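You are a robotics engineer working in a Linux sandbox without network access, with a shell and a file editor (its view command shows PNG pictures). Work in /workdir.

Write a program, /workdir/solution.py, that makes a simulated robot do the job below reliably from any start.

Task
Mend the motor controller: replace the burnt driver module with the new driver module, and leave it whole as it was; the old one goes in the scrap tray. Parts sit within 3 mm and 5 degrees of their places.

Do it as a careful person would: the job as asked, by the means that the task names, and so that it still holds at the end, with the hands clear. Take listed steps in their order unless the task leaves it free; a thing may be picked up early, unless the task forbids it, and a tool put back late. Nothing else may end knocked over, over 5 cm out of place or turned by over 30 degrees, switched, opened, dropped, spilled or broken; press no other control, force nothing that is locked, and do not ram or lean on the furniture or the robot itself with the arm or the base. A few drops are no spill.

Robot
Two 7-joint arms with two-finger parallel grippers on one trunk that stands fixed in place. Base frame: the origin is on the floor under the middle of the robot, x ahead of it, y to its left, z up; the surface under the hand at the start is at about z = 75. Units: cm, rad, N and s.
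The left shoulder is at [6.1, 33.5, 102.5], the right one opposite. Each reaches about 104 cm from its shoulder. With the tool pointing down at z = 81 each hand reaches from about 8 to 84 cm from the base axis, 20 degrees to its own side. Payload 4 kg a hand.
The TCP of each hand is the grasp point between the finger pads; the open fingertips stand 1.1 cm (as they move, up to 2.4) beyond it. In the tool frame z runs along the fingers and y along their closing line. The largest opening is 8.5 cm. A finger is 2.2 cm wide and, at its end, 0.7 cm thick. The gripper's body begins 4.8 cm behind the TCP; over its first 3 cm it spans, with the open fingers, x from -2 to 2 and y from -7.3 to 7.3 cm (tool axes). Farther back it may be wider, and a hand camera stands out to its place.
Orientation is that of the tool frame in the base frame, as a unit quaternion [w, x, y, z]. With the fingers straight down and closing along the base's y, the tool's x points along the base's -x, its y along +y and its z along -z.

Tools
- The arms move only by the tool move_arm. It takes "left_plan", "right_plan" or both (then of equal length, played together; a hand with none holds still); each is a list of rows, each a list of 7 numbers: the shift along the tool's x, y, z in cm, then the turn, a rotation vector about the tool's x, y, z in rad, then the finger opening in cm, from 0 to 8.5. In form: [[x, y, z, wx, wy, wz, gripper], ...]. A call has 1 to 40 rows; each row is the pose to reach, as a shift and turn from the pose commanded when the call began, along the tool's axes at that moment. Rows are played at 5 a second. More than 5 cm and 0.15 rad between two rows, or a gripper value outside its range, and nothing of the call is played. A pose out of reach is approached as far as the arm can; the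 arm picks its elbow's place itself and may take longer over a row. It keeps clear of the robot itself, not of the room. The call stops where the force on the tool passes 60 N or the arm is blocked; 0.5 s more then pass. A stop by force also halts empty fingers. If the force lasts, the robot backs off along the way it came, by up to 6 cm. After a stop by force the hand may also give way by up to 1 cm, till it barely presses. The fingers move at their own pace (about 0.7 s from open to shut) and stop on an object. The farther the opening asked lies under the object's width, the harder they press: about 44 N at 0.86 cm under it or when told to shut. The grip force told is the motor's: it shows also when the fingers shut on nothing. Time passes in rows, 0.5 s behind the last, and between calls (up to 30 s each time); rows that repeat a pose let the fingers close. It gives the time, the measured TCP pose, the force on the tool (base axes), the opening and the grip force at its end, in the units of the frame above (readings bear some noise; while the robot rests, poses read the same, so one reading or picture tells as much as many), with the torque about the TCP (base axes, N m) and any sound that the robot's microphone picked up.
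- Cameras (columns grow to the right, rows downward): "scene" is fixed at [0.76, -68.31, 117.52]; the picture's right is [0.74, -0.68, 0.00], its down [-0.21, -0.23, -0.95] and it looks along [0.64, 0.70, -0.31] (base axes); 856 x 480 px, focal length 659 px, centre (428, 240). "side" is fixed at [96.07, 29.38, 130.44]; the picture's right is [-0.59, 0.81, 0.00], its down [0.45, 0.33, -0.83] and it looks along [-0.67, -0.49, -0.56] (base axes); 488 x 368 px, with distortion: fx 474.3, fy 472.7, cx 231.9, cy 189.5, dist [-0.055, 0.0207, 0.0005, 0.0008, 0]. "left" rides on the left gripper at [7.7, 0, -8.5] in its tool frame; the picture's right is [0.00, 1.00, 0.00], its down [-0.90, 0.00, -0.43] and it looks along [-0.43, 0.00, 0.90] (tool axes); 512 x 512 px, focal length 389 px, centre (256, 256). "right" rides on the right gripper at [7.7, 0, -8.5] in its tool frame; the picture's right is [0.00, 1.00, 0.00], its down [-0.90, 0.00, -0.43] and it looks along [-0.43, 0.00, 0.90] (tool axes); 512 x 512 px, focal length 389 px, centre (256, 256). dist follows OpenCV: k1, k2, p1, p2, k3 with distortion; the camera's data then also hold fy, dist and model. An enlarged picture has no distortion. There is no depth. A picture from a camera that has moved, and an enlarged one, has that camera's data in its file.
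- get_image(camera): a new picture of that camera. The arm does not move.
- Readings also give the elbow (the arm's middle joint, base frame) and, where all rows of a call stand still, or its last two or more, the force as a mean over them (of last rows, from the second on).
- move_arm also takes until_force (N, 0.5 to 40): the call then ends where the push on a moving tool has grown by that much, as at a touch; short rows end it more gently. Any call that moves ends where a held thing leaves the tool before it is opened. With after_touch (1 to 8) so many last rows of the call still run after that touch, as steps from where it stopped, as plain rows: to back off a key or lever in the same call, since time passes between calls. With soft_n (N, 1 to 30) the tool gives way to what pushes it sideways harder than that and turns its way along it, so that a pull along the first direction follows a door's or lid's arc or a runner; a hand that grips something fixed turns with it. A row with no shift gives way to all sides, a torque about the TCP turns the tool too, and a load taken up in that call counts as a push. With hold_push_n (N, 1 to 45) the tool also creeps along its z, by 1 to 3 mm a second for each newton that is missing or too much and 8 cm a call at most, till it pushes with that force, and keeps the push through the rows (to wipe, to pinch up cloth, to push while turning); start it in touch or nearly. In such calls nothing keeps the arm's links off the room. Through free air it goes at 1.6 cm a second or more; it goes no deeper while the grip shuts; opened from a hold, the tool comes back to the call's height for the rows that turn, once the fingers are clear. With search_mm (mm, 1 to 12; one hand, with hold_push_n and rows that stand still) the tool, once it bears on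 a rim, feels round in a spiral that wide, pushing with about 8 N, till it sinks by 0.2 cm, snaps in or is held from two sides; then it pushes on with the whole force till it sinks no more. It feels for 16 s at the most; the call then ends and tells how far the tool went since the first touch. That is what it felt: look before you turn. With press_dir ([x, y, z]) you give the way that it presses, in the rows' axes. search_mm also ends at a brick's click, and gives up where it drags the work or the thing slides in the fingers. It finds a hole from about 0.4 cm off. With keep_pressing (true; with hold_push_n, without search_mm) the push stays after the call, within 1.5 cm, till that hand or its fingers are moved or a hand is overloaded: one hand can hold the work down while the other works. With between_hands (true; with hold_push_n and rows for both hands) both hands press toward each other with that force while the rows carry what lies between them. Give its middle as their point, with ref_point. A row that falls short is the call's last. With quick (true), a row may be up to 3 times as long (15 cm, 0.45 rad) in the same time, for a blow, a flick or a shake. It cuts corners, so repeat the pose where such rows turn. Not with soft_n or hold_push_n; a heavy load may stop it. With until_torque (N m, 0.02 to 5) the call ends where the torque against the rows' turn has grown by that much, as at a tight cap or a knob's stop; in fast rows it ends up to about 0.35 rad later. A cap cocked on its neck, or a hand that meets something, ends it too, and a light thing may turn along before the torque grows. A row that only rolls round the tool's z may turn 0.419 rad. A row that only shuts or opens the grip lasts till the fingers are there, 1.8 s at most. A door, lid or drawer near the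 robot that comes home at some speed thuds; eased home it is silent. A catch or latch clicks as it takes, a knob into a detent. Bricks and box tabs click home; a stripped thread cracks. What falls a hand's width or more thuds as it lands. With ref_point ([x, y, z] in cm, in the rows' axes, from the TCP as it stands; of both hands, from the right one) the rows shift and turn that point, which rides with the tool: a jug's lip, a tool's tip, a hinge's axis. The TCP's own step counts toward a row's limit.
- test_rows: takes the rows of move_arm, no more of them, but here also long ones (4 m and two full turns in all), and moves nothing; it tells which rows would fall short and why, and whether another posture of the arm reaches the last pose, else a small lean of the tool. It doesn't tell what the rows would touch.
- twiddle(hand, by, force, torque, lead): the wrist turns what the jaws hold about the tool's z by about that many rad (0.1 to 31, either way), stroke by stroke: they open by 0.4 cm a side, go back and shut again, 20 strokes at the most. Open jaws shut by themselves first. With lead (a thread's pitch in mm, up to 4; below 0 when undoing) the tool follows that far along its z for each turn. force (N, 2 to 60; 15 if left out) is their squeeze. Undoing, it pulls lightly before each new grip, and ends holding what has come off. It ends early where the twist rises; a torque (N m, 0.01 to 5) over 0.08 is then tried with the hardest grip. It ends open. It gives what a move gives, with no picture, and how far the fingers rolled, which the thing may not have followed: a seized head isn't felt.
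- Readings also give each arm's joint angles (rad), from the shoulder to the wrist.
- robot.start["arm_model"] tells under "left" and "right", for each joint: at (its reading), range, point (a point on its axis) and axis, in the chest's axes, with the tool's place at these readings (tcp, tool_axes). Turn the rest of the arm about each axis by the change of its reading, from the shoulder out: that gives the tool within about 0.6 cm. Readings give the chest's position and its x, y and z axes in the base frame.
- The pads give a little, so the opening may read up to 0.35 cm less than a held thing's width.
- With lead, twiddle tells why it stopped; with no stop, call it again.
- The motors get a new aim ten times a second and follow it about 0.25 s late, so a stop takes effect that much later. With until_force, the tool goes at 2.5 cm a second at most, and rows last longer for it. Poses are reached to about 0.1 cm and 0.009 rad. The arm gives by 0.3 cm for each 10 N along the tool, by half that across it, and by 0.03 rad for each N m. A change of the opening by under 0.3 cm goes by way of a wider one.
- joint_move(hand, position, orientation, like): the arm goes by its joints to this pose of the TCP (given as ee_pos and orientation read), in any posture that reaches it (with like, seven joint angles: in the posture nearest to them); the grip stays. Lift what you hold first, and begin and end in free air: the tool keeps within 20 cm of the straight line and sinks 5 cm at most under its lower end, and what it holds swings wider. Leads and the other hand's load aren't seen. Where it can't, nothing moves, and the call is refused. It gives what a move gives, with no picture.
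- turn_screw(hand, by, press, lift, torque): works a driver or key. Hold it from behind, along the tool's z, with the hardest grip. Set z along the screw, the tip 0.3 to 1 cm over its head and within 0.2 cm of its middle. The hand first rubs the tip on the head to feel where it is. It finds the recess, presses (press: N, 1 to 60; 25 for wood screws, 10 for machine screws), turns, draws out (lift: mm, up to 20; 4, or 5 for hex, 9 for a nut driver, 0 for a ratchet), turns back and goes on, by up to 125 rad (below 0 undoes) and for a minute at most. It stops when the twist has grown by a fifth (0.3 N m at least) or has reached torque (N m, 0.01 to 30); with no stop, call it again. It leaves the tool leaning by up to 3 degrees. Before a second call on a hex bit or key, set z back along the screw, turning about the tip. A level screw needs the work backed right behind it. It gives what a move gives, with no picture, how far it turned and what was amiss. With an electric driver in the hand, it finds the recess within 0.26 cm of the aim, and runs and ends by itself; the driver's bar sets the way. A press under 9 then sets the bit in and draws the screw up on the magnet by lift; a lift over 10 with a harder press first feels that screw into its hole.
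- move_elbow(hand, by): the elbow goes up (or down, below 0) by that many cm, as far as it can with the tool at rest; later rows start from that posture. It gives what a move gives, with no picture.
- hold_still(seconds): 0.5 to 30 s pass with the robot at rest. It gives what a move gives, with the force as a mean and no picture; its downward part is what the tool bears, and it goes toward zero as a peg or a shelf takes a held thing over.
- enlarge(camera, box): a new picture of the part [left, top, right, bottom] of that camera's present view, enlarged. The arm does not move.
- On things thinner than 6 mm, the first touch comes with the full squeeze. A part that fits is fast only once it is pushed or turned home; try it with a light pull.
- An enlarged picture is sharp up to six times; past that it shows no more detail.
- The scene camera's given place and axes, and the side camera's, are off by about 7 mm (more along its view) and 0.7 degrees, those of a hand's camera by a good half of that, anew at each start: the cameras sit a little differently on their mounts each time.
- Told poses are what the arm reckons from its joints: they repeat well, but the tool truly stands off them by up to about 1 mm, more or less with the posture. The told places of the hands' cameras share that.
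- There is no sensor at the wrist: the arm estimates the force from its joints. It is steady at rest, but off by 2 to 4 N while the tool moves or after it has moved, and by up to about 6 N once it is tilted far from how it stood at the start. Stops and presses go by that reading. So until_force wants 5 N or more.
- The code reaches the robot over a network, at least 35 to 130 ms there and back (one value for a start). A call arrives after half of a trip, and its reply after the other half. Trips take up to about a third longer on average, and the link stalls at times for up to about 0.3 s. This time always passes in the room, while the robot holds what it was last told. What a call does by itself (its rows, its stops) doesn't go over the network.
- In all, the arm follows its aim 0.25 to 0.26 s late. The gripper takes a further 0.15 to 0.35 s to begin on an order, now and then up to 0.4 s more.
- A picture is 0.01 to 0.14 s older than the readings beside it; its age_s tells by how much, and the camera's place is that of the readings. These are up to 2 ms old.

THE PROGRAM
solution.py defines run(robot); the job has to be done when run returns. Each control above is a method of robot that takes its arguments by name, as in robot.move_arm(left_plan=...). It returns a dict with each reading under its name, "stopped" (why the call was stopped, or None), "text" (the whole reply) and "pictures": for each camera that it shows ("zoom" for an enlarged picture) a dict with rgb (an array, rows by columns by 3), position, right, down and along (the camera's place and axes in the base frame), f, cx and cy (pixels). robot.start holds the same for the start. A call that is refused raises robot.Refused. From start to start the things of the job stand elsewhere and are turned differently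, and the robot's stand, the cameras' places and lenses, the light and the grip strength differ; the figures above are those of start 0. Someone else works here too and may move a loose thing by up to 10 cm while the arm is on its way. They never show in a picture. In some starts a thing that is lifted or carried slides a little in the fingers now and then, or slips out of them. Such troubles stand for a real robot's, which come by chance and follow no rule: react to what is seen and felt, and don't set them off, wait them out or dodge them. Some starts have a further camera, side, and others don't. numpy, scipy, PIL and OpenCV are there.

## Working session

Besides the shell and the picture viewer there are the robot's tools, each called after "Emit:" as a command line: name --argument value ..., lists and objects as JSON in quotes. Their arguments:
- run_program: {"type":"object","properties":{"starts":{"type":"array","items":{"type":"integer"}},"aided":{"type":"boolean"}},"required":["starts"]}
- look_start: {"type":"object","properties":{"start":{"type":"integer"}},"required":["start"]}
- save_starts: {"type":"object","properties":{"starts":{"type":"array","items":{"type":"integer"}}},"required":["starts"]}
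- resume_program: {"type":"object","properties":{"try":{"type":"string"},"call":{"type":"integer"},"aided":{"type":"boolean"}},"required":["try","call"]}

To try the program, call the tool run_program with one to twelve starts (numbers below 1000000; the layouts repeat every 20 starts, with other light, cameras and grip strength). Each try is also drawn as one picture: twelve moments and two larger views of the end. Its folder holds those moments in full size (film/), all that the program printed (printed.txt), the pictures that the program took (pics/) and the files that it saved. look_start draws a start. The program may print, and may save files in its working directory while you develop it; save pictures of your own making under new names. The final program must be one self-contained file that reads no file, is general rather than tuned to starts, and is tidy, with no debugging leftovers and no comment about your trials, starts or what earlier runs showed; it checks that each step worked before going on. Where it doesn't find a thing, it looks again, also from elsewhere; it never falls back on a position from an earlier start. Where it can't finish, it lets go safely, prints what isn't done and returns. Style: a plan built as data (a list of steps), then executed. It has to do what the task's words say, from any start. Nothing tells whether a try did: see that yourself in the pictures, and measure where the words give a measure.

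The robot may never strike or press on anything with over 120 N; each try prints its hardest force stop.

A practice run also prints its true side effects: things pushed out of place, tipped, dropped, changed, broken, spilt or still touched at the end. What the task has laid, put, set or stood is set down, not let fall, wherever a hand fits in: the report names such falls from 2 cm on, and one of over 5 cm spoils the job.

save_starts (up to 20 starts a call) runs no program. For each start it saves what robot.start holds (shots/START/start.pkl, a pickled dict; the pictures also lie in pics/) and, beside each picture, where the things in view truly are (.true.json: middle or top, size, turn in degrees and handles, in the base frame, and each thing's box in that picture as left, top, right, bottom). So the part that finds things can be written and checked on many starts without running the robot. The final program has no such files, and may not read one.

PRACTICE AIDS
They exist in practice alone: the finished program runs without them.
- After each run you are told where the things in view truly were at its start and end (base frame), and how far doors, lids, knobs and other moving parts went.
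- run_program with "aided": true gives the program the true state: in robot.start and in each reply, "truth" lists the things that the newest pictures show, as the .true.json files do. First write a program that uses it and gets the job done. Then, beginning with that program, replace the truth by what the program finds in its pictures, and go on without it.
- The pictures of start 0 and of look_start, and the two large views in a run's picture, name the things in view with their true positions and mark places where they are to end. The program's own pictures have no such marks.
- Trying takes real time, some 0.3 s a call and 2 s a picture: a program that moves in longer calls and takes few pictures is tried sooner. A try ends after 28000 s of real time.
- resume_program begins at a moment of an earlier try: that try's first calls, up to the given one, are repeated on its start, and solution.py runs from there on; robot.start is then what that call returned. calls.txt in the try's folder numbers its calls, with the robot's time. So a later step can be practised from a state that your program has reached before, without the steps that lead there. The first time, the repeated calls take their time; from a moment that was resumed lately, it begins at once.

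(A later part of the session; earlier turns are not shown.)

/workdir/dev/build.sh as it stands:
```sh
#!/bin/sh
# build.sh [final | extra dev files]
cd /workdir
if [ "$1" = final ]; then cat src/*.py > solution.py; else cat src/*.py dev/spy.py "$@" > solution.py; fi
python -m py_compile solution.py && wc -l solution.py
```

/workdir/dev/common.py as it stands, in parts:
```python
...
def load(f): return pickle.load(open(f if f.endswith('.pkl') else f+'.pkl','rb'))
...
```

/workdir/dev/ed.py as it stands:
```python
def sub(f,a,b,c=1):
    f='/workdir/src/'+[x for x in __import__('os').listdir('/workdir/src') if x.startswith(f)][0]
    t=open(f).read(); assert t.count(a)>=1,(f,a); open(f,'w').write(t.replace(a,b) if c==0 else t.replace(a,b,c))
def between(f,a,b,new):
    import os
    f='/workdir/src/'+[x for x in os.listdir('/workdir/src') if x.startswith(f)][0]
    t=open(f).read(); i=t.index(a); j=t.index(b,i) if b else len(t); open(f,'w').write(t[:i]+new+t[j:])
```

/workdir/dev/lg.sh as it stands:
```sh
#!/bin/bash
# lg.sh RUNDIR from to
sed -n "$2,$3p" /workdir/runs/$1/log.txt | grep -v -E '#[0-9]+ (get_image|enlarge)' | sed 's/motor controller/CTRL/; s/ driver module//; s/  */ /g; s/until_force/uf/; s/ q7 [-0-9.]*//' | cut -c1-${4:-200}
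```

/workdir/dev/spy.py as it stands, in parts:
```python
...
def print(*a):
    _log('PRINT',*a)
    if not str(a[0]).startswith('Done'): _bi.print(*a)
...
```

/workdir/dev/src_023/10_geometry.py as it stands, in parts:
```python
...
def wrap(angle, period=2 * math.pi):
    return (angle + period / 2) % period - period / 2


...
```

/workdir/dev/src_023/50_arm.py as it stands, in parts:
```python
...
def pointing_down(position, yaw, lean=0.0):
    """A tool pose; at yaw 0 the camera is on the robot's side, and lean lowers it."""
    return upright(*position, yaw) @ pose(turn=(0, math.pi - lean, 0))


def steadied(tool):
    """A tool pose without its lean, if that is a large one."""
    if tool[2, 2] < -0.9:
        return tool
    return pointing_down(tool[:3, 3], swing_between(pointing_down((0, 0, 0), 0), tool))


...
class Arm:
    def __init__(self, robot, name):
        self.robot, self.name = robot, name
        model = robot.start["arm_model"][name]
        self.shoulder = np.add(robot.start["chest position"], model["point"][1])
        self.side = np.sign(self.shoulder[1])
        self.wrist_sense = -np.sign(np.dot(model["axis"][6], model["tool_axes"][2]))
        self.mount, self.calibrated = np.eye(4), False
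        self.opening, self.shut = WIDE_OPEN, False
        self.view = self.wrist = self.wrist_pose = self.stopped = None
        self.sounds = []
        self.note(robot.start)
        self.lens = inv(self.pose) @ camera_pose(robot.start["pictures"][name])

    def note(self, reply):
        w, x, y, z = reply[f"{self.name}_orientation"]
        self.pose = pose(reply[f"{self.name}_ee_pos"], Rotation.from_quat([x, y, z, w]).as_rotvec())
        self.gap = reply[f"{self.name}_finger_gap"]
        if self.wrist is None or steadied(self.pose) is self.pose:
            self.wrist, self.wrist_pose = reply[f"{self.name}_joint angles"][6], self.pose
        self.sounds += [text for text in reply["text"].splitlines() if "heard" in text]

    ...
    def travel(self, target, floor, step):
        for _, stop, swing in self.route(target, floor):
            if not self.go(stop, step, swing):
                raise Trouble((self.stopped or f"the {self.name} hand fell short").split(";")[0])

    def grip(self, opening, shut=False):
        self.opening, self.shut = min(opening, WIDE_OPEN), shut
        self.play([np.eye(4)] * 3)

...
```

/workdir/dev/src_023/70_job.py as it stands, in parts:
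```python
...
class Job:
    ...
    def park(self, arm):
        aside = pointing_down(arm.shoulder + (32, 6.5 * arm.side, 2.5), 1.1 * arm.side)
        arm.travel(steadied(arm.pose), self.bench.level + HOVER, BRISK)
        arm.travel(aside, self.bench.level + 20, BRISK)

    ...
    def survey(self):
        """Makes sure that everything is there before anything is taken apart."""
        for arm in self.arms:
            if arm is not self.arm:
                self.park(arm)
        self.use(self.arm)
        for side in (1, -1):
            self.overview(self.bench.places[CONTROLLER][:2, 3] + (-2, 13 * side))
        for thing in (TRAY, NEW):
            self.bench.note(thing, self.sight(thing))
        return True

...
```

Emit:
run_program --starts '[202,203,204,206,207,208,209,213,214,215,218,219]'

```text
start 202: the program ran to its end; ended at 267 s after 174 calls; force stops 0; side effects: none; picture: runs/023_start202/film.png
truly, at the start (base frame, cm): heat sink middle [61.5, 3.5, 79.7], turned -90.0 degrees; new driver module middle [55.8, -20.7, 75.9], turned 154.0 degrees; clear guard middle [61.5, 3.5, 79.1], turned -90.0 degrees; burnt driver module middle [61.5, 3.5, 77.8], turned -90.0 degrees; scrap top [61.8, 21.0, 75.4], turned -105.0 degrees; scrap tray middle [61.8, 21.0, 76.0], turned -105.0 degrees; motor controller middle [61.5, 3.5, 77.5], turned -90.0 degrees; module pad middle [62.0, -10.0, 75.3], turned -90.0 degrees; magnifying glass middle [82.0, 25.0, 75.9], turned -160.0 degrees; solder wire dispenser middle [73.5, -37.8, 75.8], turned 2.0 degrees; controller board middle [82.0, -25.0, 75.8], turned -83.0 degrees
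truly, at the end (base frame, cm): heat sink middle [61.5, 3.5, 79.7], turned -90.0 degrees; new driver module middle [61.4, 3.5, 77.8], turned -90.0 degrees; clear guard middle [61.4, 3.5, 79.1], turned -90.0 degrees; burnt driver module middle [61.8, 20.6, 76.3], turned -90.0 degrees; scrap top [61.8, 21.0, 75.4], turned -105.0 degrees; scrap tray middle [61.8, 21.0, 76.0], turned -105.0 degrees
Done: the clear guard aside on the bench.
Done: the heat sink aside on the bench.
Done: the burnt driver module into the scrap tray.
Done: the new driver module onto its seat.
Done: the heat sink onto its seat.
Done: the clear guard onto its seat.

start 203: the program ran to its end; ended at 278 s after 181 calls; force stops 0; side effects: none; picture: runs/023_start203/film.png
truly, at the start (base frame, cm): heat sink middle [56.5, 8.5, 79.7], turned -90.0 degrees; new driver module middle [43.9, 2.3, 75.9], turned -1.0 degrees; clear guard middle [56.5, 8.5, 79.1], turned -90.0 degrees; burnt driver module middle [56.5, 8.5, 77.8], turned -90.0 degrees; scrap top [54.6, 22.9, 75.4], turned -80.0 degrees; scrap tray middle [54.6, 22.9, 76.0], turned -80.0 degrees; module pad middle [57.0, -5.0, 75.3], turned -90.0 degrees; debug plug middle [71.0, 57.0, 76.2], turned -90.0 degrees; magnifying glass middle [77.0, 30.0, 75.9], turned -160.0 degrees; motor controller middle [56.5, 8.5, 77.5], turned -90.0 degrees; black needle probe middle [70.9, 63.6, 78.3], turned -90.0 degrees; green needle probe middle [75.1, 63.6, 78.3], turned -90.0 degrees; knurled nut middle [77.0, 57.0, 75.7], turned -90.0 degrees; yellow needle probe middle [70.9, 67.2, 78.3], turned -90.0 degrees; yellow needle probe middle [75.1, 67.2, 78.3], turned -90.0 degrees; red needle probe middle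 [70.9, 70.8, 78.3], turned -90.0 degrees
truly, at the end (base frame, cm): heat sink middle [56.4, 8.5, 79.7], turned -90.0 degrees; new driver module middle [56.4, 8.6, 77.8], turned -90.0 degrees; clear guard middle [56.4, 8.5, 79.1], turned -90.0 degrees; burnt driver module middle [54.6, 22.9, 76.3], turned -91.0 degrees; scrap top [54.6, 22.9, 75.4], turned -80.0 degrees; scrap tray middle [54.6, 22.9, 76.0], turned -80.0 degrees; solder wire dispenser middle [68.5, -32.8, 75.8], turned 2.0 degrees
Done: the clear guard aside on the bench.
Done: the heat sink aside on the bench.
Done: the burnt driver module into the scrap tray.
Done: the new driver module onto its seat.
Done: the heat sink onto its seat.
Done: the clear guard onto its seat.

start 204: the program ran to its end; ended at 286 s after 176 calls; force stops 0; side effects: none; picture: runs/023_start204/film.png
truly, at the start (base frame, cm): heat sink middle [46.5, -1.5, 79.7], turned -90.0 degrees; new driver module middle [33.2, -8.5, 75.9], turned 121.0 degrees; clear guard middle [46.5, -1.5, 79.1], turned -90.0 degrees; burnt driver module middle [46.5, -1.5, 77.8], turned -90.0 degrees; scrap top [38.1, 13.9, 75.4], turned -116.0 degrees; module pad middle [47.0, -15.0, 75.3], turned -90.0 degrees; scrap tray middle [38.1, 13.9, 76.0], turned -116.0 degrees; motor controller middle [46.5, -1.5, 77.5], turned -90.0 degrees; magnifying glass middle [67.0, 20.0, 75.9], turned -160.0 degrees; controller board middle [67.0, -30.0, 75.8], turned -83.0 degrees; cross screwdriver middle [69.0, -11.5, 76.5], turned -175.0 degrees; solder wire dispenser middle [58.5, -42.8, 75.8], turned 2.0 degrees; antistatic brush middle [77.2, -19.0, 75.6], turned -172.0 degrees; debug plug middle [61.0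, 47.0, 76.2], turned -90.0 degrees; sensor board middle [67.0, -43.0, 75.6], turned -96.0 degrees; black needle probe middle [60.9, 53.6, 78.3], turned -90.0 degrees
truly, at the end (base frame, cm): heat sink middle [46.5, -1.6, 79.7], turned -90.0 degrees; new driver module middle [46.5, -1.6, 77.8], turned -90.0 degrees; clear guard middle [46.5, -1.6, 79.1], turned -90.0 degrees; burnt driver module middle [38.3, 14.3, 76.3], turned -90.0 degrees; scrap top [38.1, 13.9, 75.4], turned -116.0 degrees; solder wire dispenser middle [58.5, -42.8, 75.8], turned 2.0 degrees; black needle probe middle [60.9, 53.6, 78.3], turned -90.0 degrees; debug plug middle [61.0, 47.0, 76.2], turned -90.0 degrees; yellow needle probe middle [60.9, 57.2, 78.3], turned -90.0 degrees; scrap tray middle [38.1, 13.9, 76.0], turned -116.0 degrees; green needle probe middle [65.1, 53.6, 78.3], turned -90.0 degrees; module pad middle [47.0, -15.0, 75.3], turned -90.0 degrees; red needle probe middle [60.9, 60.8, 78.3], turned -90.0 degrees; yellow needle probe middle [65.1, 57.2, 78.3], turned -90.0 degrees; knurled nut middle [67.0, 47.0, 75.7], turned -90.0 degrees; sensor board middle [67.0, -43.0, 75.6], turned -96.0 degrees
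Done: the clear guard aside on the bench.
Done: the heat sink aside on the bench.
Done: the burnt driver module into the scrap tray.
Done: the new driver module onto its seat.
Trying again: the heat sink is no longer between the fingers.
Done: the heat sink onto its seat.
Done: the clear guard onto its seat.

start 206: the program ran to its end; ended at 371 s after 224 calls; force stops 0; side effects: none; picture: runs/023_start206/film.png
truly, at the start (base frame, cm): heat sink middle [56.5, -1.5, 79.7], turned -90.0 degrees; new driver module middle [45.0, -13.4, 76.3], turned -58.0 degrees; clear guard middle [56.5, -1.5, 79.1], turned -90.0 degrees; burnt driver module middle [56.5, -1.5, 77.8], turned -90.0 degrees; scrap top [53.1, 15.6, 75.4], turned -85.0 degrees; module pad middle [45.2, -10.3, 75.3], turned -93.0 degrees; motor controller middle [56.5, -1.5, 77.5], turned -90.0 degrees; scrap tray middle [53.1, 15.6, 76.0], turned -85.0 degrees; controller board middle [77.0, -30.0, 75.8], turned -83.0 degrees; cross screwdriver middle [79.0, -11.5, 76.5], turned -175.0 degrees; magnifying glass middle [77.0, 20.0, 75.9], turned -160.0 degrees; solder wire dispenser middle [68.5, -42.8, 75.8], turned 2.0 degrees
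truly, at the end (base frame, cm): heat sink middle [56.5, -1.5, 79.7], turned -90.0 degrees; new driver module middle [56.4, -1.5, 77.8], turned -90.0 degrees; clear guard middle [56.4, -1.5, 79.1], turned -90.0 degrees; burnt driver module middle [53.1, 15.6, 76.3], turned -91.0 degrees; scrap top [53.1, 15.6, 75.4], turned -85.0 degrees; scrap tray middle [53.1, 15.6, 76.0], turned -85.0 degrees; module pad middle [45.2, -10.3, 75.3], turned -93.0 degrees; solder wire dispenser middle [68.5, -42.8, 75.8], turned 2.0 degrees
truly, parts that move: extractor rotor turns from 0 (shut) to 360 (open) degrees: 0 at the start, 0 to 0 on the way, 0 at the end; fume extractor switch turns from -12 (shut) to 12 (open) degrees: -12 at the start, -12 to -12 on the way, -12 at the end
Done: the clear guard aside on the bench.
Done: the heat sink aside on the bench.
Trying again: stopped in row 9 (left hand): the held thing left the tool.
Done: the burnt driver module into the scrap tray.
Trying again: the fingers met something on their way to the new driver module.
Done: the new driver module onto its seat.
Done: the heat sink onto its seat.
Done: the clear guard onto its seat.

start 207: the program ran to its end; ended at 26 s after 22 calls; force stops 0; side effects: none; picture: runs/023_start207/film.png
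truly, at the start (base frame, cm): heat sink middle [51.5, -11.5, 79.7], turned -90.0 degrees; new driver module middle [69.8, -15.2, 75.9], turned -8.0 degrees; clear guard middle [51.5, -11.5, 79.1], turned -90.0 degrees; burnt driver module middle [51.5, -11.5, 77.8], turned -90.0 degrees; scrap top [46.8, 3.5, 75.4], turned -83.0 degrees; scrap tray middle [46.8, 3.5, 76.0], turned -83.0 degrees; motor controller middle [51.5, -11.5, 77.5], turned -90.0 degrees; module pad middle [52.0, -25.0, 75.3], turned -90.0 degrees; magnifying glass middle [72.0, 10.0, 75.9], turned -160.0 degrees; debug plug middle [66.0, 37.0, 76.2], turned -90.0 degrees
truly, at the end (base frame, cm): heat sink middle [51.5, -11.5, 79.7], turned -90.0 degrees; new driver module middle [69.8, -15.2, 75.9], turned -8.0 degrees; clear guard middle [51.5, -11.5, 79.1], turned -90.0 degrees; burnt driver module middle [51.5, -11.5, 77.8], turned -90.0 degrees; scrap top [46.8, 3.5, 75.4], turned -83.0 degrees; module pad middle [52.0, -25.0, 75.3], turned -90.0 degrees; debug plug middle [66.0, 37.0, 76.2], turned -90.0 degrees; solder wire dispenser middle [63.5, -52.8, 75.8], turned 2.0 degrees; probe holder middle [68.0, 49.0, 76.9], turned -90.0 degrees; motor controller middle [51.5, -11.5, 77.5], turned -90.0 degrees; knurled nut middle [72.0, 37.0, 75.7], turned -90.0 degrees
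Trying again: the right hand fell short.
Trying again: the right hand fell short.
Trying again: the right hand fell short.
Trying again: the right hand fell short.
Trying again: the right hand fell short.
Trying again: the right hand fell short.
Trying again: the right hand fell short.
Trying again: the right hand fell short.
Trying again: the right hand fell short.
Trying again: the right hand fell short.
Giving up: it failed time after time.
Not done: the clear guard aside on the bench.
Not done: the heat sink aside on the bench.
Not done: the burnt driver module into the scrap tray.
Not done: the new driver module onto its seat.
Not done: the heat sink onto its seat.
Not done: the clear guard onto its seat.

start 208: the program ran to its end; ended at 288 s after 175 calls; force stops 0; side effects: none; picture: runs/023_start208/film.png
truly, at the start (base frame, cm): heat sink middle [56.5, -11.5, 79.7], turned -90.0 degrees; new driver module middle [65.0, -28.2, 75.9], turned -105.0 degrees; clear guard middle [56.5, -11.5, 79.1], turned -90.0 degrees; burnt driver module middle [56.5, -11.5, 77.8], turned -90.0 degrees; scrap top [50.0, 2.6, 75.4], turned -98.0 degrees; scrap tray middle [50.0, 2.6, 76.0], turned -98.0 degrees; module pad middle [57.0, -25.0, 75.3], turned -90.0 degrees; solder wire dispenser middle [68.5, -52.8, 75.8], turned 2.0 degrees; controller board middle [77.0, -40.0, 75.8], turned -83.0 degrees; sensor board middle [77.0, -53.0, 75.6], turned -96.0 degrees; motor controller middle [56.5, -11.5, 77.5], turned -90.0 degrees; magnifying glass middle [77.0, 10.0, 75.9], turned -160.0 degrees
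truly, at the end (base frame, cm): heat sink middle [56.4, -11.6, 79.7], turned -90.0 degrees; new driver module middle [56.4, -11.6, 77.8], turned -90.0 degrees; clear guard middle [56.4, -11.6, 79.1], turned -90.0 degrees; burnt driver module middle [49.8, 2.6, 76.3], turned -89.0 degrees; scrap top [50.0, 2.6, 75.4], turned -98.0 degrees; module pad middle [57.0, -25.0, 75.3], turned -90.0 degrees; debug plug middle [71.0, 37.0, 76.2], turned -90.0 degrees; motor controller middle [56.4, -11.6, 77.5], turned -90.0 degrees; solder wire dispenser middle [68.5, -52.8, 75.8], turned 2.0 degrees
Done: the clear guard aside on the bench.
Done: the heat sink aside on the bench.
Done: the burnt driver module into the scrap tray.
Done: the new driver module onto its seat.
Done: the heat sink onto its seat.
Done: the clear guard onto its seat.

start 209: the program ran to its end; ended at 337 s after 202 calls; force stops 0; side effects: none; picture: runs/023_start209/film.png
truly, at the start (base frame, cm): heat sink middle [61.5, -1.5, 79.7], turned -90.0 degrees; new driver module middle [59.6, -16.7, 76.2], turned 75.0 degrees; clear guard middle [61.5, -1.5, 79.1], turned -90.0 degrees; burnt driver module middle [61.5, -1.5, 77.8], turned -90.0 degrees; scrap top [58.3, 17.7, 75.4], turned -70.0 degrees; scrap tray middle [58.3, 17.7, 76.0], turned -70.0 degrees; module pad middle [63.3, -16.7, 75.3], turned -83.0 degrees; motor controller middle [61.5, -1.5, 77.5], turned -90.0 degrees; magnifying glass middle [82.0, 20.0, 75.9], turned -160.0 degrees; controller board middle [82.0, -30.0, 75.8], turned -83.0 degrees; cross screwdriver middle [84.0, -11.5, 76.5], turned -175.0 degrees; solder wire dispenser middle [73.5, -42.8, 75.8], turned 2.0 degrees; debug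 plug middle [76.0, 47.0, 76.2], turned -90.0 degrees
truly, at the end (base frame, cm): heat sink middle [61.4, -1.5, 79.7], turned -90.0 degrees; new driver module middle [61.4, -1.5, 77.8], turned -91.0 degrees; clear guard middle [61.4, -1.5, 79.1], turned -90.0 degrees; burnt driver module middle [58.4, 17.4, 76.3], turned -91.0 degrees; scrap top [58.3, 17.7, 75.4], turned -70.0 degrees; scrap tray middle [58.3, 17.7, 76.0], turned -70.0 degrees
Done: the clear guard aside on the bench.
Done: the heat sink aside on the bench.
Done: the burnt driver module into the scrap tray.
Trying again: the fingers didn't close squarely on the new driver module.
Done: the new driver module onto its seat.
Done: the heat sink onto its seat.
Done: the clear guard onto its seat.

start 213: the program ran to its end; ended at 586 s after 300 calls; force stops 0; side effects: none; picture: runs/023_start213/film.png
truly, at the start (base frame, cm): heat sink middle [46.5, 8.5, 79.7], turned -90.0 degrees; new driver module middle [32.9, 0.2, 75.9], turned -108.0 degrees; clear guard middle [46.5, 8.5, 79.1], turned -90.0 degrees; burnt driver module middle [46.5, 8.5, 77.8], turned -90.0 degrees; scrap top [44.5, 26.7, 75.4], turned -91.0 degrees; module pad middle [47.0, -5.0, 75.3], turned -90.0 degrees; motor controller middle [46.5, 8.5, 77.5], turned -90.0 degrees; scrap tray middle [44.5, 26.7, 76.0], turned -91.0 degrees; magnifying glass middle [67.0, 30.0, 75.9], turned -160.0 degrees; debug plug middle [61.0, 57.0, 76.2], turned -90.0 degrees; cross screwdriver middle [69.0, -1.5, 76.5], turned -175.0 degrees; black needle probe middle [60.9, 63.6, 78.3], turned -90.0 degrees; knurled nut middle [67.0, 57.0, 75.7], turned -90.0 degrees; controller board middle [67.0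, -20.0, 75.8], turned -83.0 degrees; green needle probe middle [65.1, 63.6, 78.3], turned -90.0 degrees; yellow needle probe middle [60.9, 67.2, 78.3], turned -90.0 degrees
truly, at the end (base frame, cm): heat sink middle [46.4, 8.5, 79.7], turned -90.0 degrees; new driver module middle [46.5, 8.5, 77.8], turned -90.0 degrees; clear guard middle [46.5, 8.5, 79.1], turned -90.0 degrees; burnt driver module middle [44.4, 26.9, 76.3], turned -90.0 degrees; scrap top [44.5, 26.7, 75.4], turned -91.0 degrees; scrap tray middle [44.5, 26.7, 76.0], turned -91.0 degrees; solder wire dispenser middle [58.5, -32.8, 75.8], turned 2.0 degrees; debug plug middle [61.0, 57.0, 76.2], turned -90.0 degrees; magnifying glass middle [67.0, 30.0, 75.9], turned -160.0 degrees; black needle probe middle [60.9, 63.6, 78.3], turned -90.0 degrees; sensor board middle [67.0, -33.0, 75.6], turned -96.0 degrees; motor controller middle [46.5, 8.5, 77.5], turned -90.0 degrees; yellow needle probe middle [60.9, 67.2, 78.3], turned -90.0 degrees; green needle probe middle [65.1, 63.6, 78.3], turned -90.0 degrees; knurled nut middle [67.0, 57.0, 75.7], turned -90.0 degrees
truly, parts that move: extractor rotor turns from 0 (shut) to 360 (open) degrees: 0 at the start, 0 to 0 on the way, 0 at the end; fume extractor switch turns from -12 (shut) to 12 (open) degrees: -12 at the start, -12 to -12 on the way, -12 at the end
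Done: the clear guard aside on the bench.
Done: the heat sink aside on the bench.
Done: the burnt driver module into the scrap tray.
Done: the new driver module onto its seat.
Done: the heat sink onto its seat.
Trying again: the clear guard has slipped from the fingers.
Trying again: the clear guard has slipped from the fingers.
Done: the clear guard onto its seat.

start 214: the program ran to its end; ended at 257 s after 158 calls; force stops 0; side effects: none; picture: runs/023_start214/film.png
truly, at the start (base frame, cm): heat sink middle [46.5, -11.5, 79.7], turned -90.0 degrees; new driver module middle [56.5, -35.0, 75.9], turned 15.0 degrees; clear guard middle [46.5, -11.5, 79.1], turned -90.0 degrees; burnt driver module middle [46.5, -11.5, 77.8], turned -90.0 degrees; scrap top [49.7, 5.8, 75.4], turned -87.0 degrees; scrap tray middle [49.7, 5.8, 76.0], turned -87.0 degrees; motor controller middle [46.5, -11.5, 77.5], turned -90.0 degrees; module pad middle [47.0, -25.0, 75.3], turned -90.0 degrees; solder wire dispenser middle [58.5, -52.8, 75.8], turned 2.0 degrees; controller board middle [67.0, -40.0, 75.8], turned -83.0 degrees; sensor board middle [67.0, -53.0, 75.6], turned -96.0 degrees; fume extractor switch middle [80.3, -56.3, 88.3], turned to -12.0 degrees (shut -12.0, open 12.0); magnifying glass middle [67.0, 10.0, 75.9], turned -160.0 degrees; cross screwdriver middle [69.0, -21.5, 76.5], turned -175.0 degrees; antistatic brush middle [77.2, -29.0, 75.6], turned -172.0 degrees; fume extractor middle [83.5, -52.0, 82.4], turned -90.0 degrees
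truly, at the end (base frame, cm): heat sink middle [46.5, -11.5, 79.7], turned -90.0 degrees; new driver module middle [46.5, -11.5, 77.8], turned -90.0 degrees; clear guard middle [46.5, -11.5, 79.1], turned -90.0 degrees; burnt driver module middle [49.7, 6.3, 76.3], turned -90.0 degrees; scrap top [49.7, 5.8, 75.4], turned -87.0 degrees; module pad middle [47.0, -25.0, 75.3], turned -90.0 degrees; black needle probe middle [60.9, 43.6, 78.3], turned -90.0 degrees; yellow needle probe middle [60.9, 47.2, 78.3], turned -90.0 degrees; red needle probe middle [60.9, 50.8, 78.3], turned -90.0 degrees; debug plug middle [61.0, 37.0, 76.2], turned -90.0 degrees; white needle probe middle [60.9, 54.4, 78.3], turned -90.0 degrees; green needle probe middle [65.1, 43.6, 78.3], turned -90.0 degrees; yellow needle probe middle [65.1, 47.2, 78.3], turned -90.0 degrees; solder wire dispenser middle [58.5, -52.8, 75.8], turned 2.0 degrees; probe holder middle [63.0, 49.0, 76.9], turned -90.0 degrees; red needle probe middle [65.1, 50.8, 78.3], turned -90.0 degrees
truly, parts that move: fume extractor switch turns from -12 (shut) to 12 (open) degrees: -12 at the start, -12 to -12 on the way, -12 at the end
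Done: the clear guard aside on the bench.
Done: the heat sink aside on the bench.
Done: the burnt driver module into the scrap tray.
Done: the new driver module onto its seat.
Done: the heat sink onto its seat.
Done: the clear guard onto its seat.

start 215: the program ran to its end; ended at 251 s after 163 calls; force stops 0; side effects: none; picture: runs/023_start215/film.png
truly, at the start (base frame, cm): heat sink middle [61.5, -6.5, 79.7], turned -90.0 degrees; new driver module middle [70.6, -9.5, 75.9], turned -164.0 degrees; clear guard middle [61.5, -6.5, 79.1], turned -90.0 degrees; burnt driver module middle [61.5, -6.5, 77.8], turned -90.0 degrees; scrap top [57.0, 8.2, 75.4], turned -75.0 degrees; module pad middle [62.0, -20.0, 75.3], turned -90.0 degrees; motor controller middle [61.5, -6.5, 77.5], turned -90.0 degrees; scrap tray middle [57.0, 8.2, 76.0], turned -75.0 degrees; controller board middle [82.0, -35.0, 75.8], turned -83.0 degrees
truly, at the end (base frame, cm): heat sink middle [61.5, -6.5, 79.7], turned -90.0 degrees; new driver module middle [61.5, -6.6, 77.8], turned -90.0 degrees; clear guard middle [61.5, -6.5, 79.1], turned -90.0 degrees; burnt driver module middle [57.1, 8.2, 76.3], turned -90.0 degrees; scrap top [57.0, 8.2, 75.4], turned -75.0 degrees; module pad middle [62.0, -20.0, 75.3], turned -90.0 degrees
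Done: the clear guard aside on the bench.
Done: the heat sink aside on the bench.
Done: the burnt driver module into the scrap tray.
Done: the new driver module onto its seat.
Done: the heat sink onto its seat.
Done: the clear guard onto its seat.

start 218: the program ran to its end; ended at 286 s after 176 calls; force stops 0; side effects: none; picture: runs/023_start218/film.png
truly, at the start (base frame, cm): heat sink middle [46.5, 8.5, 79.7], turned -90.0 degrees; new driver module middle [60.9, 13.0, 75.9], turned 29.0 degrees; clear guard middle [46.5, 8.5, 79.1], turned -90.0 degrees; burnt driver module middle [46.5, 8.5, 77.8], turned -90.0 degrees; scrap top [46.9, 26.4, 75.4], turned -85.0 degrees; scrap tray middle [46.9, 26.4, 76.0], turned -85.0 degrees; module pad middle [47.0, -5.0, 75.3], turned -90.0 degrees; magnifying glass middle [67.0, 30.0, 75.9], turned -160.0 degrees; motor controller middle [46.5, 8.5, 77.5], turned -90.0 degrees; debug plug middle [61.0, 57.0, 76.2], turned -90.0 degrees; black needle probe middle [60.9, 63.6, 78.3], turned -90.0 degrees; knurled nut middle [67.0, 57.0, 75.7], turned -90.0 degrees; cross screwdriver middle [69.0, -1.5, 76.5], turned -175.0 degrees; yellow needle probe middle [60.9, 67.2, 78.3], turned -90.0 degrees
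truly, at the end (base frame, cm): heat sink middle [46.5, 8.4, 79.7], turned -90.0 degrees; new driver module middle [46.5, 8.5, 77.8], turned -90.0 degrees; clear guard middle [46.5, 8.5, 79.1], turned -90.0 degrees; burnt driver module middle [46.9, 26.0, 76.3], turned -91.0 degrees; scrap top [46.9, 26.4, 75.4], turned -85.0 degrees; scrap tray middle [46.9, 26.4, 76.0], turned -85.0 degrees; solder wire dispenser middle [58.5, -32.8, 75.8], turned 2.0 degrees; debug plug middle [61.0, 57.0, 76.2], turned -90.0 degrees; magnifying glass middle [67.0, 30.0, 75.9], turned -160.0 degrees; black needle probe middle [60.9, 63.6, 78.3], turned -90.0 degrees; sensor board middle [67.0, -33.0, 75.6], turned -96.0 degrees; motor controller middle [46.5, 8.5, 77.5], turned -90.0 degrees; yellow needle probe middle [60.9, 67.2, 78.3], turned -90.0 degrees; knurled nut middle [67.0, 57.0, 75.7], turned -90.0 degrees
Done: the clear guard aside on the bench.
Done: the heat sink aside on the bench.
Done: the burnt driver module into the scrap tray.
Done: the new driver module onto its seat.
Done: the heat sink onto its seat.
Done: the clear guard onto its seat.

start 219: the program ran to its end; ended at 307 s after 185 calls; force stops 0; side effects: none; picture: runs/023_start219/film.png
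truly, at the start (base frame, cm): heat sink middle [51.5, -1.5, 79.7], turned -90.0 degrees; new driver module middle [44.4, -16.9, 75.9], turned -87.0 degrees; clear guard middle [51.5, -1.5, 79.1], turned -90.0 degrees; burnt driver module middle [51.5, -1.5, 77.8], turned -90.0 degrees; scrap top [50.0, 17.2, 75.4], turned -76.0 degrees; module pad middle [52.0, -15.0, 75.3], turned -90.0 degrees; scrap tray middle [50.0, 17.2, 76.0], turned -76.0 degrees; motor controller middle [51.5, -1.5, 77.5], turned -90.0 degrees; controller board middle [72.0, -30.0, 75.8], turned -83.0 degrees; solder wire dispenser middle [63.5, -42.8, 75.8], turned 2.0 degrees; cross screwdriver middle [74.0, -11.5, 76.5], turned -175.0 degrees; magnifying glass middle [72.0, 20.0, 75.9], turned -160.0 degrees; sensor board middle [72.0, -43.0, 75.6], turned -96.0 degrees; antistatic brush middle [82.2, -19.0, 75.6], turned -172.0 degrees
truly, at the end (base frame, cm): heat sink middle [51.3, -1.5, 79.7], turned -90.0 degrees; new driver module middle [51.4, -1.4, 77.8], turned -90.0 degrees; clear guard middle [51.4, -1.5, 79.1], turned -90.0 degrees; burnt driver module middle [50.0, 17.1, 76.3], turned -89.0 degrees; scrap top [50.0, 17.1, 75.4], turned -76.0 degrees; scrap tray middle [50.0, 17.1, 76.0], turned -76.0 degrees; solder wire dispenser middle [63.5, -42.8, 75.8], turned 2.0 degrees; black needle probe middle [65.9, 53.6, 78.3], turned -90.0 degrees; debug plug middle [66.0, 47.0, 76.2], turned -90.0 degrees; module pad middle [52.0, -15.0, 75.3], turned -90.0 degrees; yellow needle probe middle [65.9, 57.2, 78.3], turned -90.0 degrees; red needle probe middle [65.9, 60.8, 78.3], turned -90.0 degrees
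Done: the clear guard aside on the bench.
Done: the heat sink aside on the bench.
Done: the burnt driver module into the scrap tray.
Trying again: the new driver module is no longer between the fingers.
Done: the new driver module onto its seat.
Done: the heat sink onto its seat.
Done: the clear guard onto its seat.
```

```bash
cd /workdir && ls runs/023_start207; cut -c1-330 runs/023_start207/calls.txt | head -8; dev/build.sh
```

```text
calls.txt
film
film.png
pics
printed.txt
solution.py
1 2.6 s move_arm
2 5.2 s move_arm
3 6.4 s move_arm
4 7.1 s move_arm
5 8.3 s move_arm
6 9.0 s move_arm
7 10.2 s move_arm
8 10.9 s move_arm
1528 solution.py
```

Emit:
save_starts --starts '[207]'

```text
shots/207: start.pkl, pics/000_scene.true.json, pics/000_right.true.json, pics/000_left.true.json, pics/000_side.true.json
```

Emit:
run_program --starts '[207]' --aided true

```text
start 207: the program ran to its end; ended at 26 s after 22 calls; force stops 0; side effects: none; picture: runs/025_start207/film.png
truly, at the start (base frame, cm): heat sink middle [51.5, -11.5, 79.7], turned -90.0 degrees; new driver module middle [69.8, -15.2, 75.9], turned -8.0 degrees; clear guard middle [51.5, -11.5, 79.1], turned -90.0 degrees; burnt driver module middle [51.5, -11.5, 77.8], turned -90.0 degrees; scrap top [46.8, 3.5, 75.4], turned -83.0 degrees; scrap tray middle [46.8, 3.5, 76.0], turned -83.0 degrees; motor controller middle [51.5, -11.5, 77.5], turned -90.0 degrees; module pad middle [52.0, -25.0, 75.3], turned -90.0 degrees; magnifying glass middle [72.0, 10.0, 75.9], turned -160.0 degrees; debug plug middle [66.0, 37.0, 76.2], turned -90.0 degrees
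truly, at the end (base frame, cm): heat sink middle [51.5, -11.5, 79.7], turned -90.0 degrees; new driver module middle [69.8, -15.2, 75.9], turned -8.0 degrees; clear guard middle [51.5, -11.5, 79.1], turned -90.0 degrees; burnt driver module middle [51.5, -11.5, 77.8], turned -90.0 degrees; scrap top [46.8, 3.5, 75.4], turned -83.0 degrees; module pad middle [52.0, -25.0, 75.3], turned -90.0 degrees; debug plug middle [66.0, 37.0, 76.2], turned -90.0 degrees; solder wire dispenser middle [63.5, -52.8, 75.8], turned 2.0 degrees; motor controller middle [51.5, -11.5, 77.5], turned -90.0 degrees; probe holder middle [68.0, 49.0, 76.9], turned -90.0 degrees; knurled nut middle [72.0, 37.0, 75.7], turned -90.0 degrees; controller board middle [72.0, -40.0, 75.8], turned -83.0 degrees
Trying again: the right hand fell short.
Trying again: the right hand fell short.
Trying again: the right hand fell short.
Trying again: the right hand fell short.
Trying again: the right hand fell short.
Trying again: the right hand fell short.
Trying again: the right hand fell short.
Trying again: the right hand fell short.
Trying again: the right hand fell short.
Trying again: the right hand fell short.
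Giving up: it failed time after time.
Not done: the clear guard aside on the bench.
Not done: the heat sink aside on the bench.
Not done: the burnt driver module into the scrap tray.
Not done: the new driver module onto its seat.
Not done: the heat sink onto its seat.
Not done: the clear guard onto its seat.
```

```bash
cd /workdir && dev/lg.sh 025_start207 1 8 330; python - <<'E'
import pickle,numpy as np,glob
np.set_printoptions(precision=2,suppress=True,linewidth=200)
S=pickle.load(open('shots/207/start.pkl','rb'))
for h in('left','right'): print(S[h+'_ee_pos'],S[h+'_joint angles'],S[h+'_elbow'])
print(S['chest position'],S['chest axes']); m=S['arm_model']['right']; print(m['range']); print(m['point'][1])
A=[]
for f in glob.glob('shots/*/start.pkl'):
    S=pickle.load(open(f,'rb')); A.append(np.r_[S['right_ee_pos'],S['right_joint angles'],S['left_ee_pos'],S['left_joint angles'],S['chest position']])
A=np.array(A); print(A.min(0)); print(np.median(A,0)); print(A.max(0))
E
```

```text
 #1 l 10 [ 6.96 30.53 -1.42 -0. 0. -1.1 8.5 ] -> [38.04, 40.06, 105.01] F [-2.3, 1.0, -0.1] gap 8.52 t 2.6 
CALIBRATE
 #2 r 11 [-11.39 32.63 1.42 -0.03 0.18 0.3 8.5 ] -> [51.78, -9.06, 108.37] F [-0.1, -0.7, 1.1] gap 8.52 t 5.2 
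PRINT Trying again: the right hand fell short.
RECOVER
 #3 r 3 [0. 0. 0. 0. 0. 0. 8.5] -> [51.78, -9.07, 108.4] F [-0.2, -0.4, 1.1] gap 8.52 t 6.4 
CALIBRATE
 #4 r 4 [-1.27 9.55 0.2 -0.02 0.05 0.09 8.5 ] -> [51.9, -9.09, 108.4] F [-0.1, -0.4, 0.8] gap 8.52 t 7.1 
[44.99, 9.48, 103.55] [0.195, 0.414, -0.522, 1.428, 0.208, 1.354, 2.417] [22.39, 30.41, 141.09]
[43.54, -32.61, 109.37] [2.121, -0.606, 1.428, 1.571, 0.604, 1.649, 2.473] [19.21, -52.39, 137.41]
[-0.01, -0.01, 102.47] [[1.0, -0.0004, 0.0], [0.0004, 1.0, 0.0], [0.0, 0.0, 1.0]]
[[-3.05433, 3.05433], [-2.19911, 2.19911], [-3.05433, 3.05433], [0.03491, 2.53073], [-3.05433, 3.05433], [-2.04204, 2.04204], [-3.05433, 3.05433]]
[6.46, -32.72, 0.0]
[ 37.37 -40.98  99.24  -0.93  -0.61  -1.62   1.21  -0.55   1.26  -2.68  41.25   4.94  99.35  -0.52  -0.82  -1.27   1.16  -0.44   1.25  -2.92  -0.02  -0.03 102.45]
[ 47.61 -25.53 103.81  -0.44   0.54  -1.11   1.45   0.49   1.44   2.47  45.73  16.3  104.58  -0.02   0.4   -0.53   1.43   0.19   1.41   2.48   0.     0.   102.48]
[ 53.41  -3.34 109.94   2.12   0.69   1.43   1.7    0.69   1.65   2.62  53.69  46.76 110.21   2.47   0.73   1.49   1.6    0.82   1.63   2.93   0.02   0.02 102.5 ]
```

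```bash
cd /workdir && cat > dev/post.py <<'E'
import pickle,numpy as np,glob
np.set_printoptions(precision=2,suppress=True,linewidth=200)
fs=glob.glob('/workdir/shots/*/start.pkl'); print(len(fs))
for f in sorted(fs,key=lambda f:int(f.split('/')[-2])):
    S=pickle.load(open(f,'rb'))
    for h in('left','right'):
        q=np.array(S[h+'_joint angles'])
        if q[1]<0.15 or abs(q[0])>1.2 or q[5]<0 or abs(q[4])>1.2: print(f.split('/')[-2],h,S[h+'_ee_pos'],q,S[h+'_elbow'])
E
python dev/post.py
```

```text
41
25 left [48.18, 25.17, 103.09] [ 2.47 -0.82  1.49  1.57  0.82  1.63  2.19] [30.3, 51.0, 131.72]
207 right [43.54, -32.61, 109.37] [ 2.12 -0.61  1.43  1.57  0.6   1.65  2.47] [19.21, -52.39, 137.41]
```

```bash
cd /workdir && cat > /tmp/e.py <<'E'
exec(open('dev/ed.py').read())
sub('50','''        self.wrist_sense = -np''','''        self.aside = pointing_down(self.shoulder + (32, 6.5 * self.side, 2.5), 1.1 * self.side)
        self.wrist_sense = -np''')
sub('50','''        self.gap = reply[f"{self.name}_finger_gap"]
        if self.wrist is None or steadied(self.pose) is self.pose:
            self.wrist, self.wrist_pose = reply[f"{self.name}_joint angles"][6], self.pose
''','''        self.gap, self.joints = reply[f"{self.name}_finger_gap"], reply[f"{self.name}_joint angles"]
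        if self.wrist is None or steadied(self.pose) is self.pose:
            self.wrist, self.wrist_pose = self.joints[6], self.pose
''')
sub('50','''    def grip(self''','''    def unwind(self):
        """Changes to the mirrored posture if the shoulder or the wrist is turned round toward its stops."""
        wound = [first for first in (0, 4) if abs(self.joints[first]) > math.pi / 2]
        if not wound:
            return
        like = np.array(self.joints)
        for first in wound:
            like[first:first + 3] = wrap(like[first:first + 3] * (1, -1, 1) + (math.pi, 0, math.pi))
        for tool in (self.aside, self.pose):
            with suppress(self.robot.Refused):
                orientation = np.roll(Rotation.from_matrix(tool[:3, :3]).as_quat(), 1)
                self.note(self.robot.joint_move(hand=self.name, position=tool[:3, 3].tolist(),
                                                orientation=orientation.tolist(), like=like.clip(-3, 3).tolist()))
                return

    def grip(self''')
sub('70','''        aside = pointing_down(arm.shoulder + (32, 6.5 * arm.side, 2.5), 1.1 * arm.side)
''','')
sub('70','arm.travel(aside,','arm.travel(arm.aside,')
sub('70','''        for arm in self.arms:
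            if arm is not self.arm:
                self.park(arm)
''','''        for arm in reversed(self.arms):
            arm.unwind()
            if arm is not self.arm:
                self.park(arm)
''')
E
python /tmp/e.py; dev/build.sh
```

```text
1544 solution.py
```

Emit:
save_starts --starts '[900,901,902,903,904,905,906,907,908,909,910,911,912,913,914,915,916,917,918,919]'

```text
shots/900: start.pkl, pics/000_scene.true.json, pics/000_right.true.json, pics/000_left.true.json, pics/000_side.true.json
shots/901: start.pkl, pics/000_scene.true.json, pics/000_right.true.json, pics/000_left.true.json, pics/000_side.true.json
shots/902: start.pkl, pics/000_scene.true.json, pics/000_right.true.json, pics/000_left.true.json, pics/000_side.true.json
shots/903: start.pkl, pics/000_scene.true.json, pics/000_right.true.json, pics/000_left.true.json, pics/000_side.true.json
shots/904: start.pkl, pics/000_scene.true.json, pics/000_right.true.json, pics/000_left.true.json, pics/000_side.true.json
shots/905: start.pkl, pics/000_scene.true.json, pics/000_right.true.json, pics/000_left.true.json, pics/000_side.true.json
shots/906: start.pkl, pics/000_scene.true.json, pics/000_right.true.json, pics/000_left.true.json, pics/000_side.true.json
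shots/907: start.pkl, pics/000_scene.true.json, pics/000_right.true.json, pics/000_left.true.json, pics/000_side.true.json
shots/908: start.pkl, pics/000_scene.true.json, pics/000_right.true.json, pics/000_left.true.json, pics/000_side.true.json
shots/909: start.pkl, pics/000_scene.true.json, pics/000_right.true.json, pics/000_left.true.json, pics/000_side.true.json
shots/910: start.pkl, pics/000_scene.true.json, pics/000_right.true.json, pics/000_left.true.json, pics/000_side.true.json
shots/911: start.pkl, pics/000_scene.true.json, pics/000_right.true.json, pics/000_left.true.json, pics/000_side.true.json
shots/912: start.pkl, pics/000_scene.true.json, pics/000_right.true.json, pics/000_left.true.json, pics/000_side.true.json
shots/913: start.pkl, pics/000_scene.true.json, pics/000_right.true.json, pics/000_left.true.json, pics/000_side.true.json
shots/914: start.pkl, pics/000_scene.true.json, pics/000_right.true.json, pics/000_left.true.json, pics/000_side.true.json
shots/915: start.pkl, pics/000_scene.true.json, pics/000_right.true.json, pics/000_left.true.json, pics/000_side.true.json
shots/916: start.pkl, pics/000_scene.true.json, pics/000_right.true.json, pics/000_left.true.json, pics/000_side.true.json
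shots/917: start.pkl, pics/000_scene.true.json, pics/000_right.true.json, pics/000_left.true.json, pics/000_side.true.json
shots/918: start.pkl, pics/000_scene.true.json, pics/000_right.true.json, pics/000_left.true.json, pics/000_side.true.json
shots/919: start.pkl, pics/000_scene.true.json, pics/000_right.true.json, pics/000_left.true.json, pics/000_side.true.json
```

Emit:
save_starts --starts '[920,921,922,923,924,925,926,927,928,929,930,931,932,933,934,935,936,937,938,939]'

```text
shots/920: start.pkl, pics/000_scene.true.json, pics/000_right.true.json, pics/000_left.true.json, pics/000_side.true.json
shots/921: start.pkl, pics/000_scene.true.json, pics/000_right.true.json, pics/000_left.true.json, pics/000_side.true.json
shots/922: start.pkl, pics/000_scene.true.json, pics/000_right.true.json, pics/000_left.true.json, pics/000_side.true.json
shots/923: start.pkl, pics/000_scene.true.json, pics/000_right.true.json, pics/000_left.true.json, pics/000_side.true.json
shots/924: start.pkl, pics/000_scene.true.json, pics/000_right.true.json, pics/000_left.true.json, pics/000_side.true.json
shots/925: start.pkl, pics/000_scene.true.json, pics/000_right.true.json, pics/000_left.true.json, pics/000_side.true.json
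shots/926: start.pkl, pics/000_scene.true.json, pics/000_right.true.json, pics/000_left.true.json, pics/000_side.true.json
shots/927: start.pkl, pics/000_scene.true.json, pics/000_right.true.json, pics/000_left.true.json, pics/000_side.true.json
shots/928: start.pkl, pics/000_scene.true.json, pics/000_right.true.json, pics/000_left.true.json, pics/000_side.true.json
shots/929: start.pkl, pics/000_scene.true.json, pics/000_right.true.json, pics/000_left.true.json, pics/000_side.true.json
shots/930: start.pkl, pics/000_scene.true.json, pics/000_right.true.json, pics/000_left.true.json, pics/000_side.true.json
shots/931: start.pkl, pics/000_scene.true.json, pics/000_right.true.json, pics/000_left.true.json, pics/000_side.true.json
shots/932: start.pkl, pics/000_scene.true.json, pics/000_right.true.json, pics/000_left.true.json, pics/000_side.true.json
shots/933: start.pkl, pics/000_scene.true.json, pics/000_right.true.json, pics/000_left.true.json, pics/000_side.true.json
shots/934: start.pkl, pics/000_scene.true.json, pics/000_right.true.json, pics/000_left.true.json, pics/000_side.true.json
shots/935: start.pkl, pics/000_scene.true.json, pics/000_right.true.json, pics/000_left.true.json, pics/000_side.true.json
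shots/936: start.pkl, pics/000_scene.true.json, pics/000_right.true.json, pics/000_left.true.json, pics/000_side.true.json
shots/937: start.pkl, pics/000_scene.true.json, pics/000_right.true.json, pics/000_left.true.json, pics/000_side.true.json
shots/938: start.pkl, pics/000_scene.true.json, pics/000_right.true.json, pics/000_left.true.json, pics/000_side.true.json
shots/939: start.pkl, pics/000_scene.true.json, pics/000_right.true.json, pics/000_left.true.json, pics/000_side.true.json
```

Emit:
save_starts --starts '[940,941,942,943,944,945,946,947,948,949,950,951,952,953,954,955,956,957,958,959]'

```text
shots/940: start.pkl, pics/000_scene.true.json, pics/000_right.true.json, pics/000_left.true.json, pics/000_side.true.json
shots/941: start.pkl, pics/000_scene.true.json, pics/000_right.true.json, pics/000_left.true.json, pics/000_side.true.json
shots/942: start.pkl, pics/000_scene.true.json, pics/000_right.true.json, pics/000_left.true.json, pics/000_side.true.json
shots/943: start.pkl, pics/000_scene.true.json, pics/000_right.true.json, pics/000_left.true.json, pics/000_side.true.json
shots/944: start.pkl, pics/000_scene.true.json, pics/000_right.true.json, pics/000_left.true.json, pics/000_side.true.json
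shots/945: start.pkl, pics/000_scene.true.json, pics/000_right.true.json, pics/000_left.true.json, pics/000_side.true.json
shots/946: start.pkl, pics/000_scene.true.json, pics/000_right.true.json, pics/000_left.true.json, pics/000_side.true.json
shots/947: start.pkl, pics/000_scene.true.json, pics/000_right.true.json, pics/000_left.true.json, pics/000_side.true.json
shots/948: start.pkl, pics/000_scene.true.json, pics/000_right.true.json, pics/000_left.true.json, pics/000_side.true.json
shots/949: start.pkl, pics/000_scene.true.json, pics/000_right.true.json, pics/000_left.true.json, pics/000_side.true.json
shots/950: start.pkl, pics/000_scene.true.json, pics/000_right.true.json, pics/000_left.true.json, pics/000_side.true.json
shots/951: start.pkl, pics/000_scene.true.json, pics/000_right.true.json, pics/000_left.true.json, pics/000_side.true.json
shots/952: start.pkl, pics/000_scene.true.json, pics/000_right.true.json, pics/000_left.true.json, pics/000_side.true.json
shots/953: start.pkl, pics/000_scene.true.json, pics/000_right.true.json, pics/000_left.true.json, pics/000_side.true.json
shots/954: start.pkl, pics/000_scene.true.json, pics/000_right.true.json, pics/000_left.true.json, pics/000_side.true.json
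shots/955: start.pkl, pics/000_scene.true.json, pics/000_right.true.json, pics/000_left.true.json, pics/000_side.true.json
shots/956: start.pkl, pics/000_scene.true.json, pics/000_right.true.json, pics/000_left.true.json, pics/000_side.true.json
shots/957: start.pkl, pics/000_scene.true.json, pics/000_right.true.json, pics/000_left.true.json, pics/000_side.true.json
shots/958: start.pkl, pics/000_scene.true.json, pics/000_right.true.json, pics/000_left.true.json, pics/000_side.true.json
shots/959: start.pkl, pics/000_scene.true.json, pics/000_right.true.json, pics/000_left.true.json, pics/000_side.true.json
```

```bash
cd /workdir && python dev/post.py; python - <<'E'
import pickle,numpy as np,glob
np.set_printoptions(precision=2,suppress=True,linewidth=200)
A=[]
for f in glob.glob('shots/*/start.pkl'):
    S=pickle.load(open(f,'rb')); A.append(np.r_[S['right_ee_pos'],S['left_ee_pos'],S['right_joint angles'][6],S['left_joint angles'][6],int(f.split('/')[1])])
A=np.array(A); print(A[np.argsort(-A[:,1])][:4]); print(A[np.argsort(A[:,4]-A[:,1])][:3]); print(A[np.argsort(-abs(A[:,6:8]).max(1))][:3])
E
```

```text
101
25 left [48.18, 25.17, 103.09] [ 2.47 -0.82  1.49  1.57  0.82  1.63  2.19] [30.3, 51.0, 131.72]
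207 right [43.54, -32.61, 109.37] [ 2.12 -0.61  1.43  1.57  0.6   1.65  2.47] [19.21, -52.39, 137.41]
925 left [48.07, 25.38, 104.96] [ 2.46 -0.8   1.47  1.53  0.8   1.67  2.21] [29.79, 50.8, 132.3]
[[ 37.54  -3.12 101.18  46.73  41.82 108.43   2.35  -2.53 918.  ]
 [ 37.5   -3.34 106.14  46.72  27.83 102.88   2.35   2.83  13.  ]
 [ 37.39  -3.83 106.88  51.12  43.09 102.81   2.37  -2.58 913.  ]
 [ 37.37  -4.35 104.23  53.34  46.76 100.55   2.36  -2.48  38.  ]]
[[ 37.5   -3.34 106.14  46.72  27.83 102.88   2.35   2.83  13.  ]
 [ 43.68 -14.29 108.39  42.76  16.9  107.81   2.48   2.56   2.  ]
 [ 41.88 -19.03 110.05  44.2   12.61 104.42   2.56   2.49 937.  ]]
[[ 45.43  -7.01 109.47  49.    33.15 102.02   2.47   2.93  33.  ]
 [ 45.74  -5.42 101.58  44.75  30.81 109.79   2.44  -2.92  18.  ]
 [ 43.94 -13.52 107.22  47.82  25.8  101.45   2.47   2.83   4.  ]]
```

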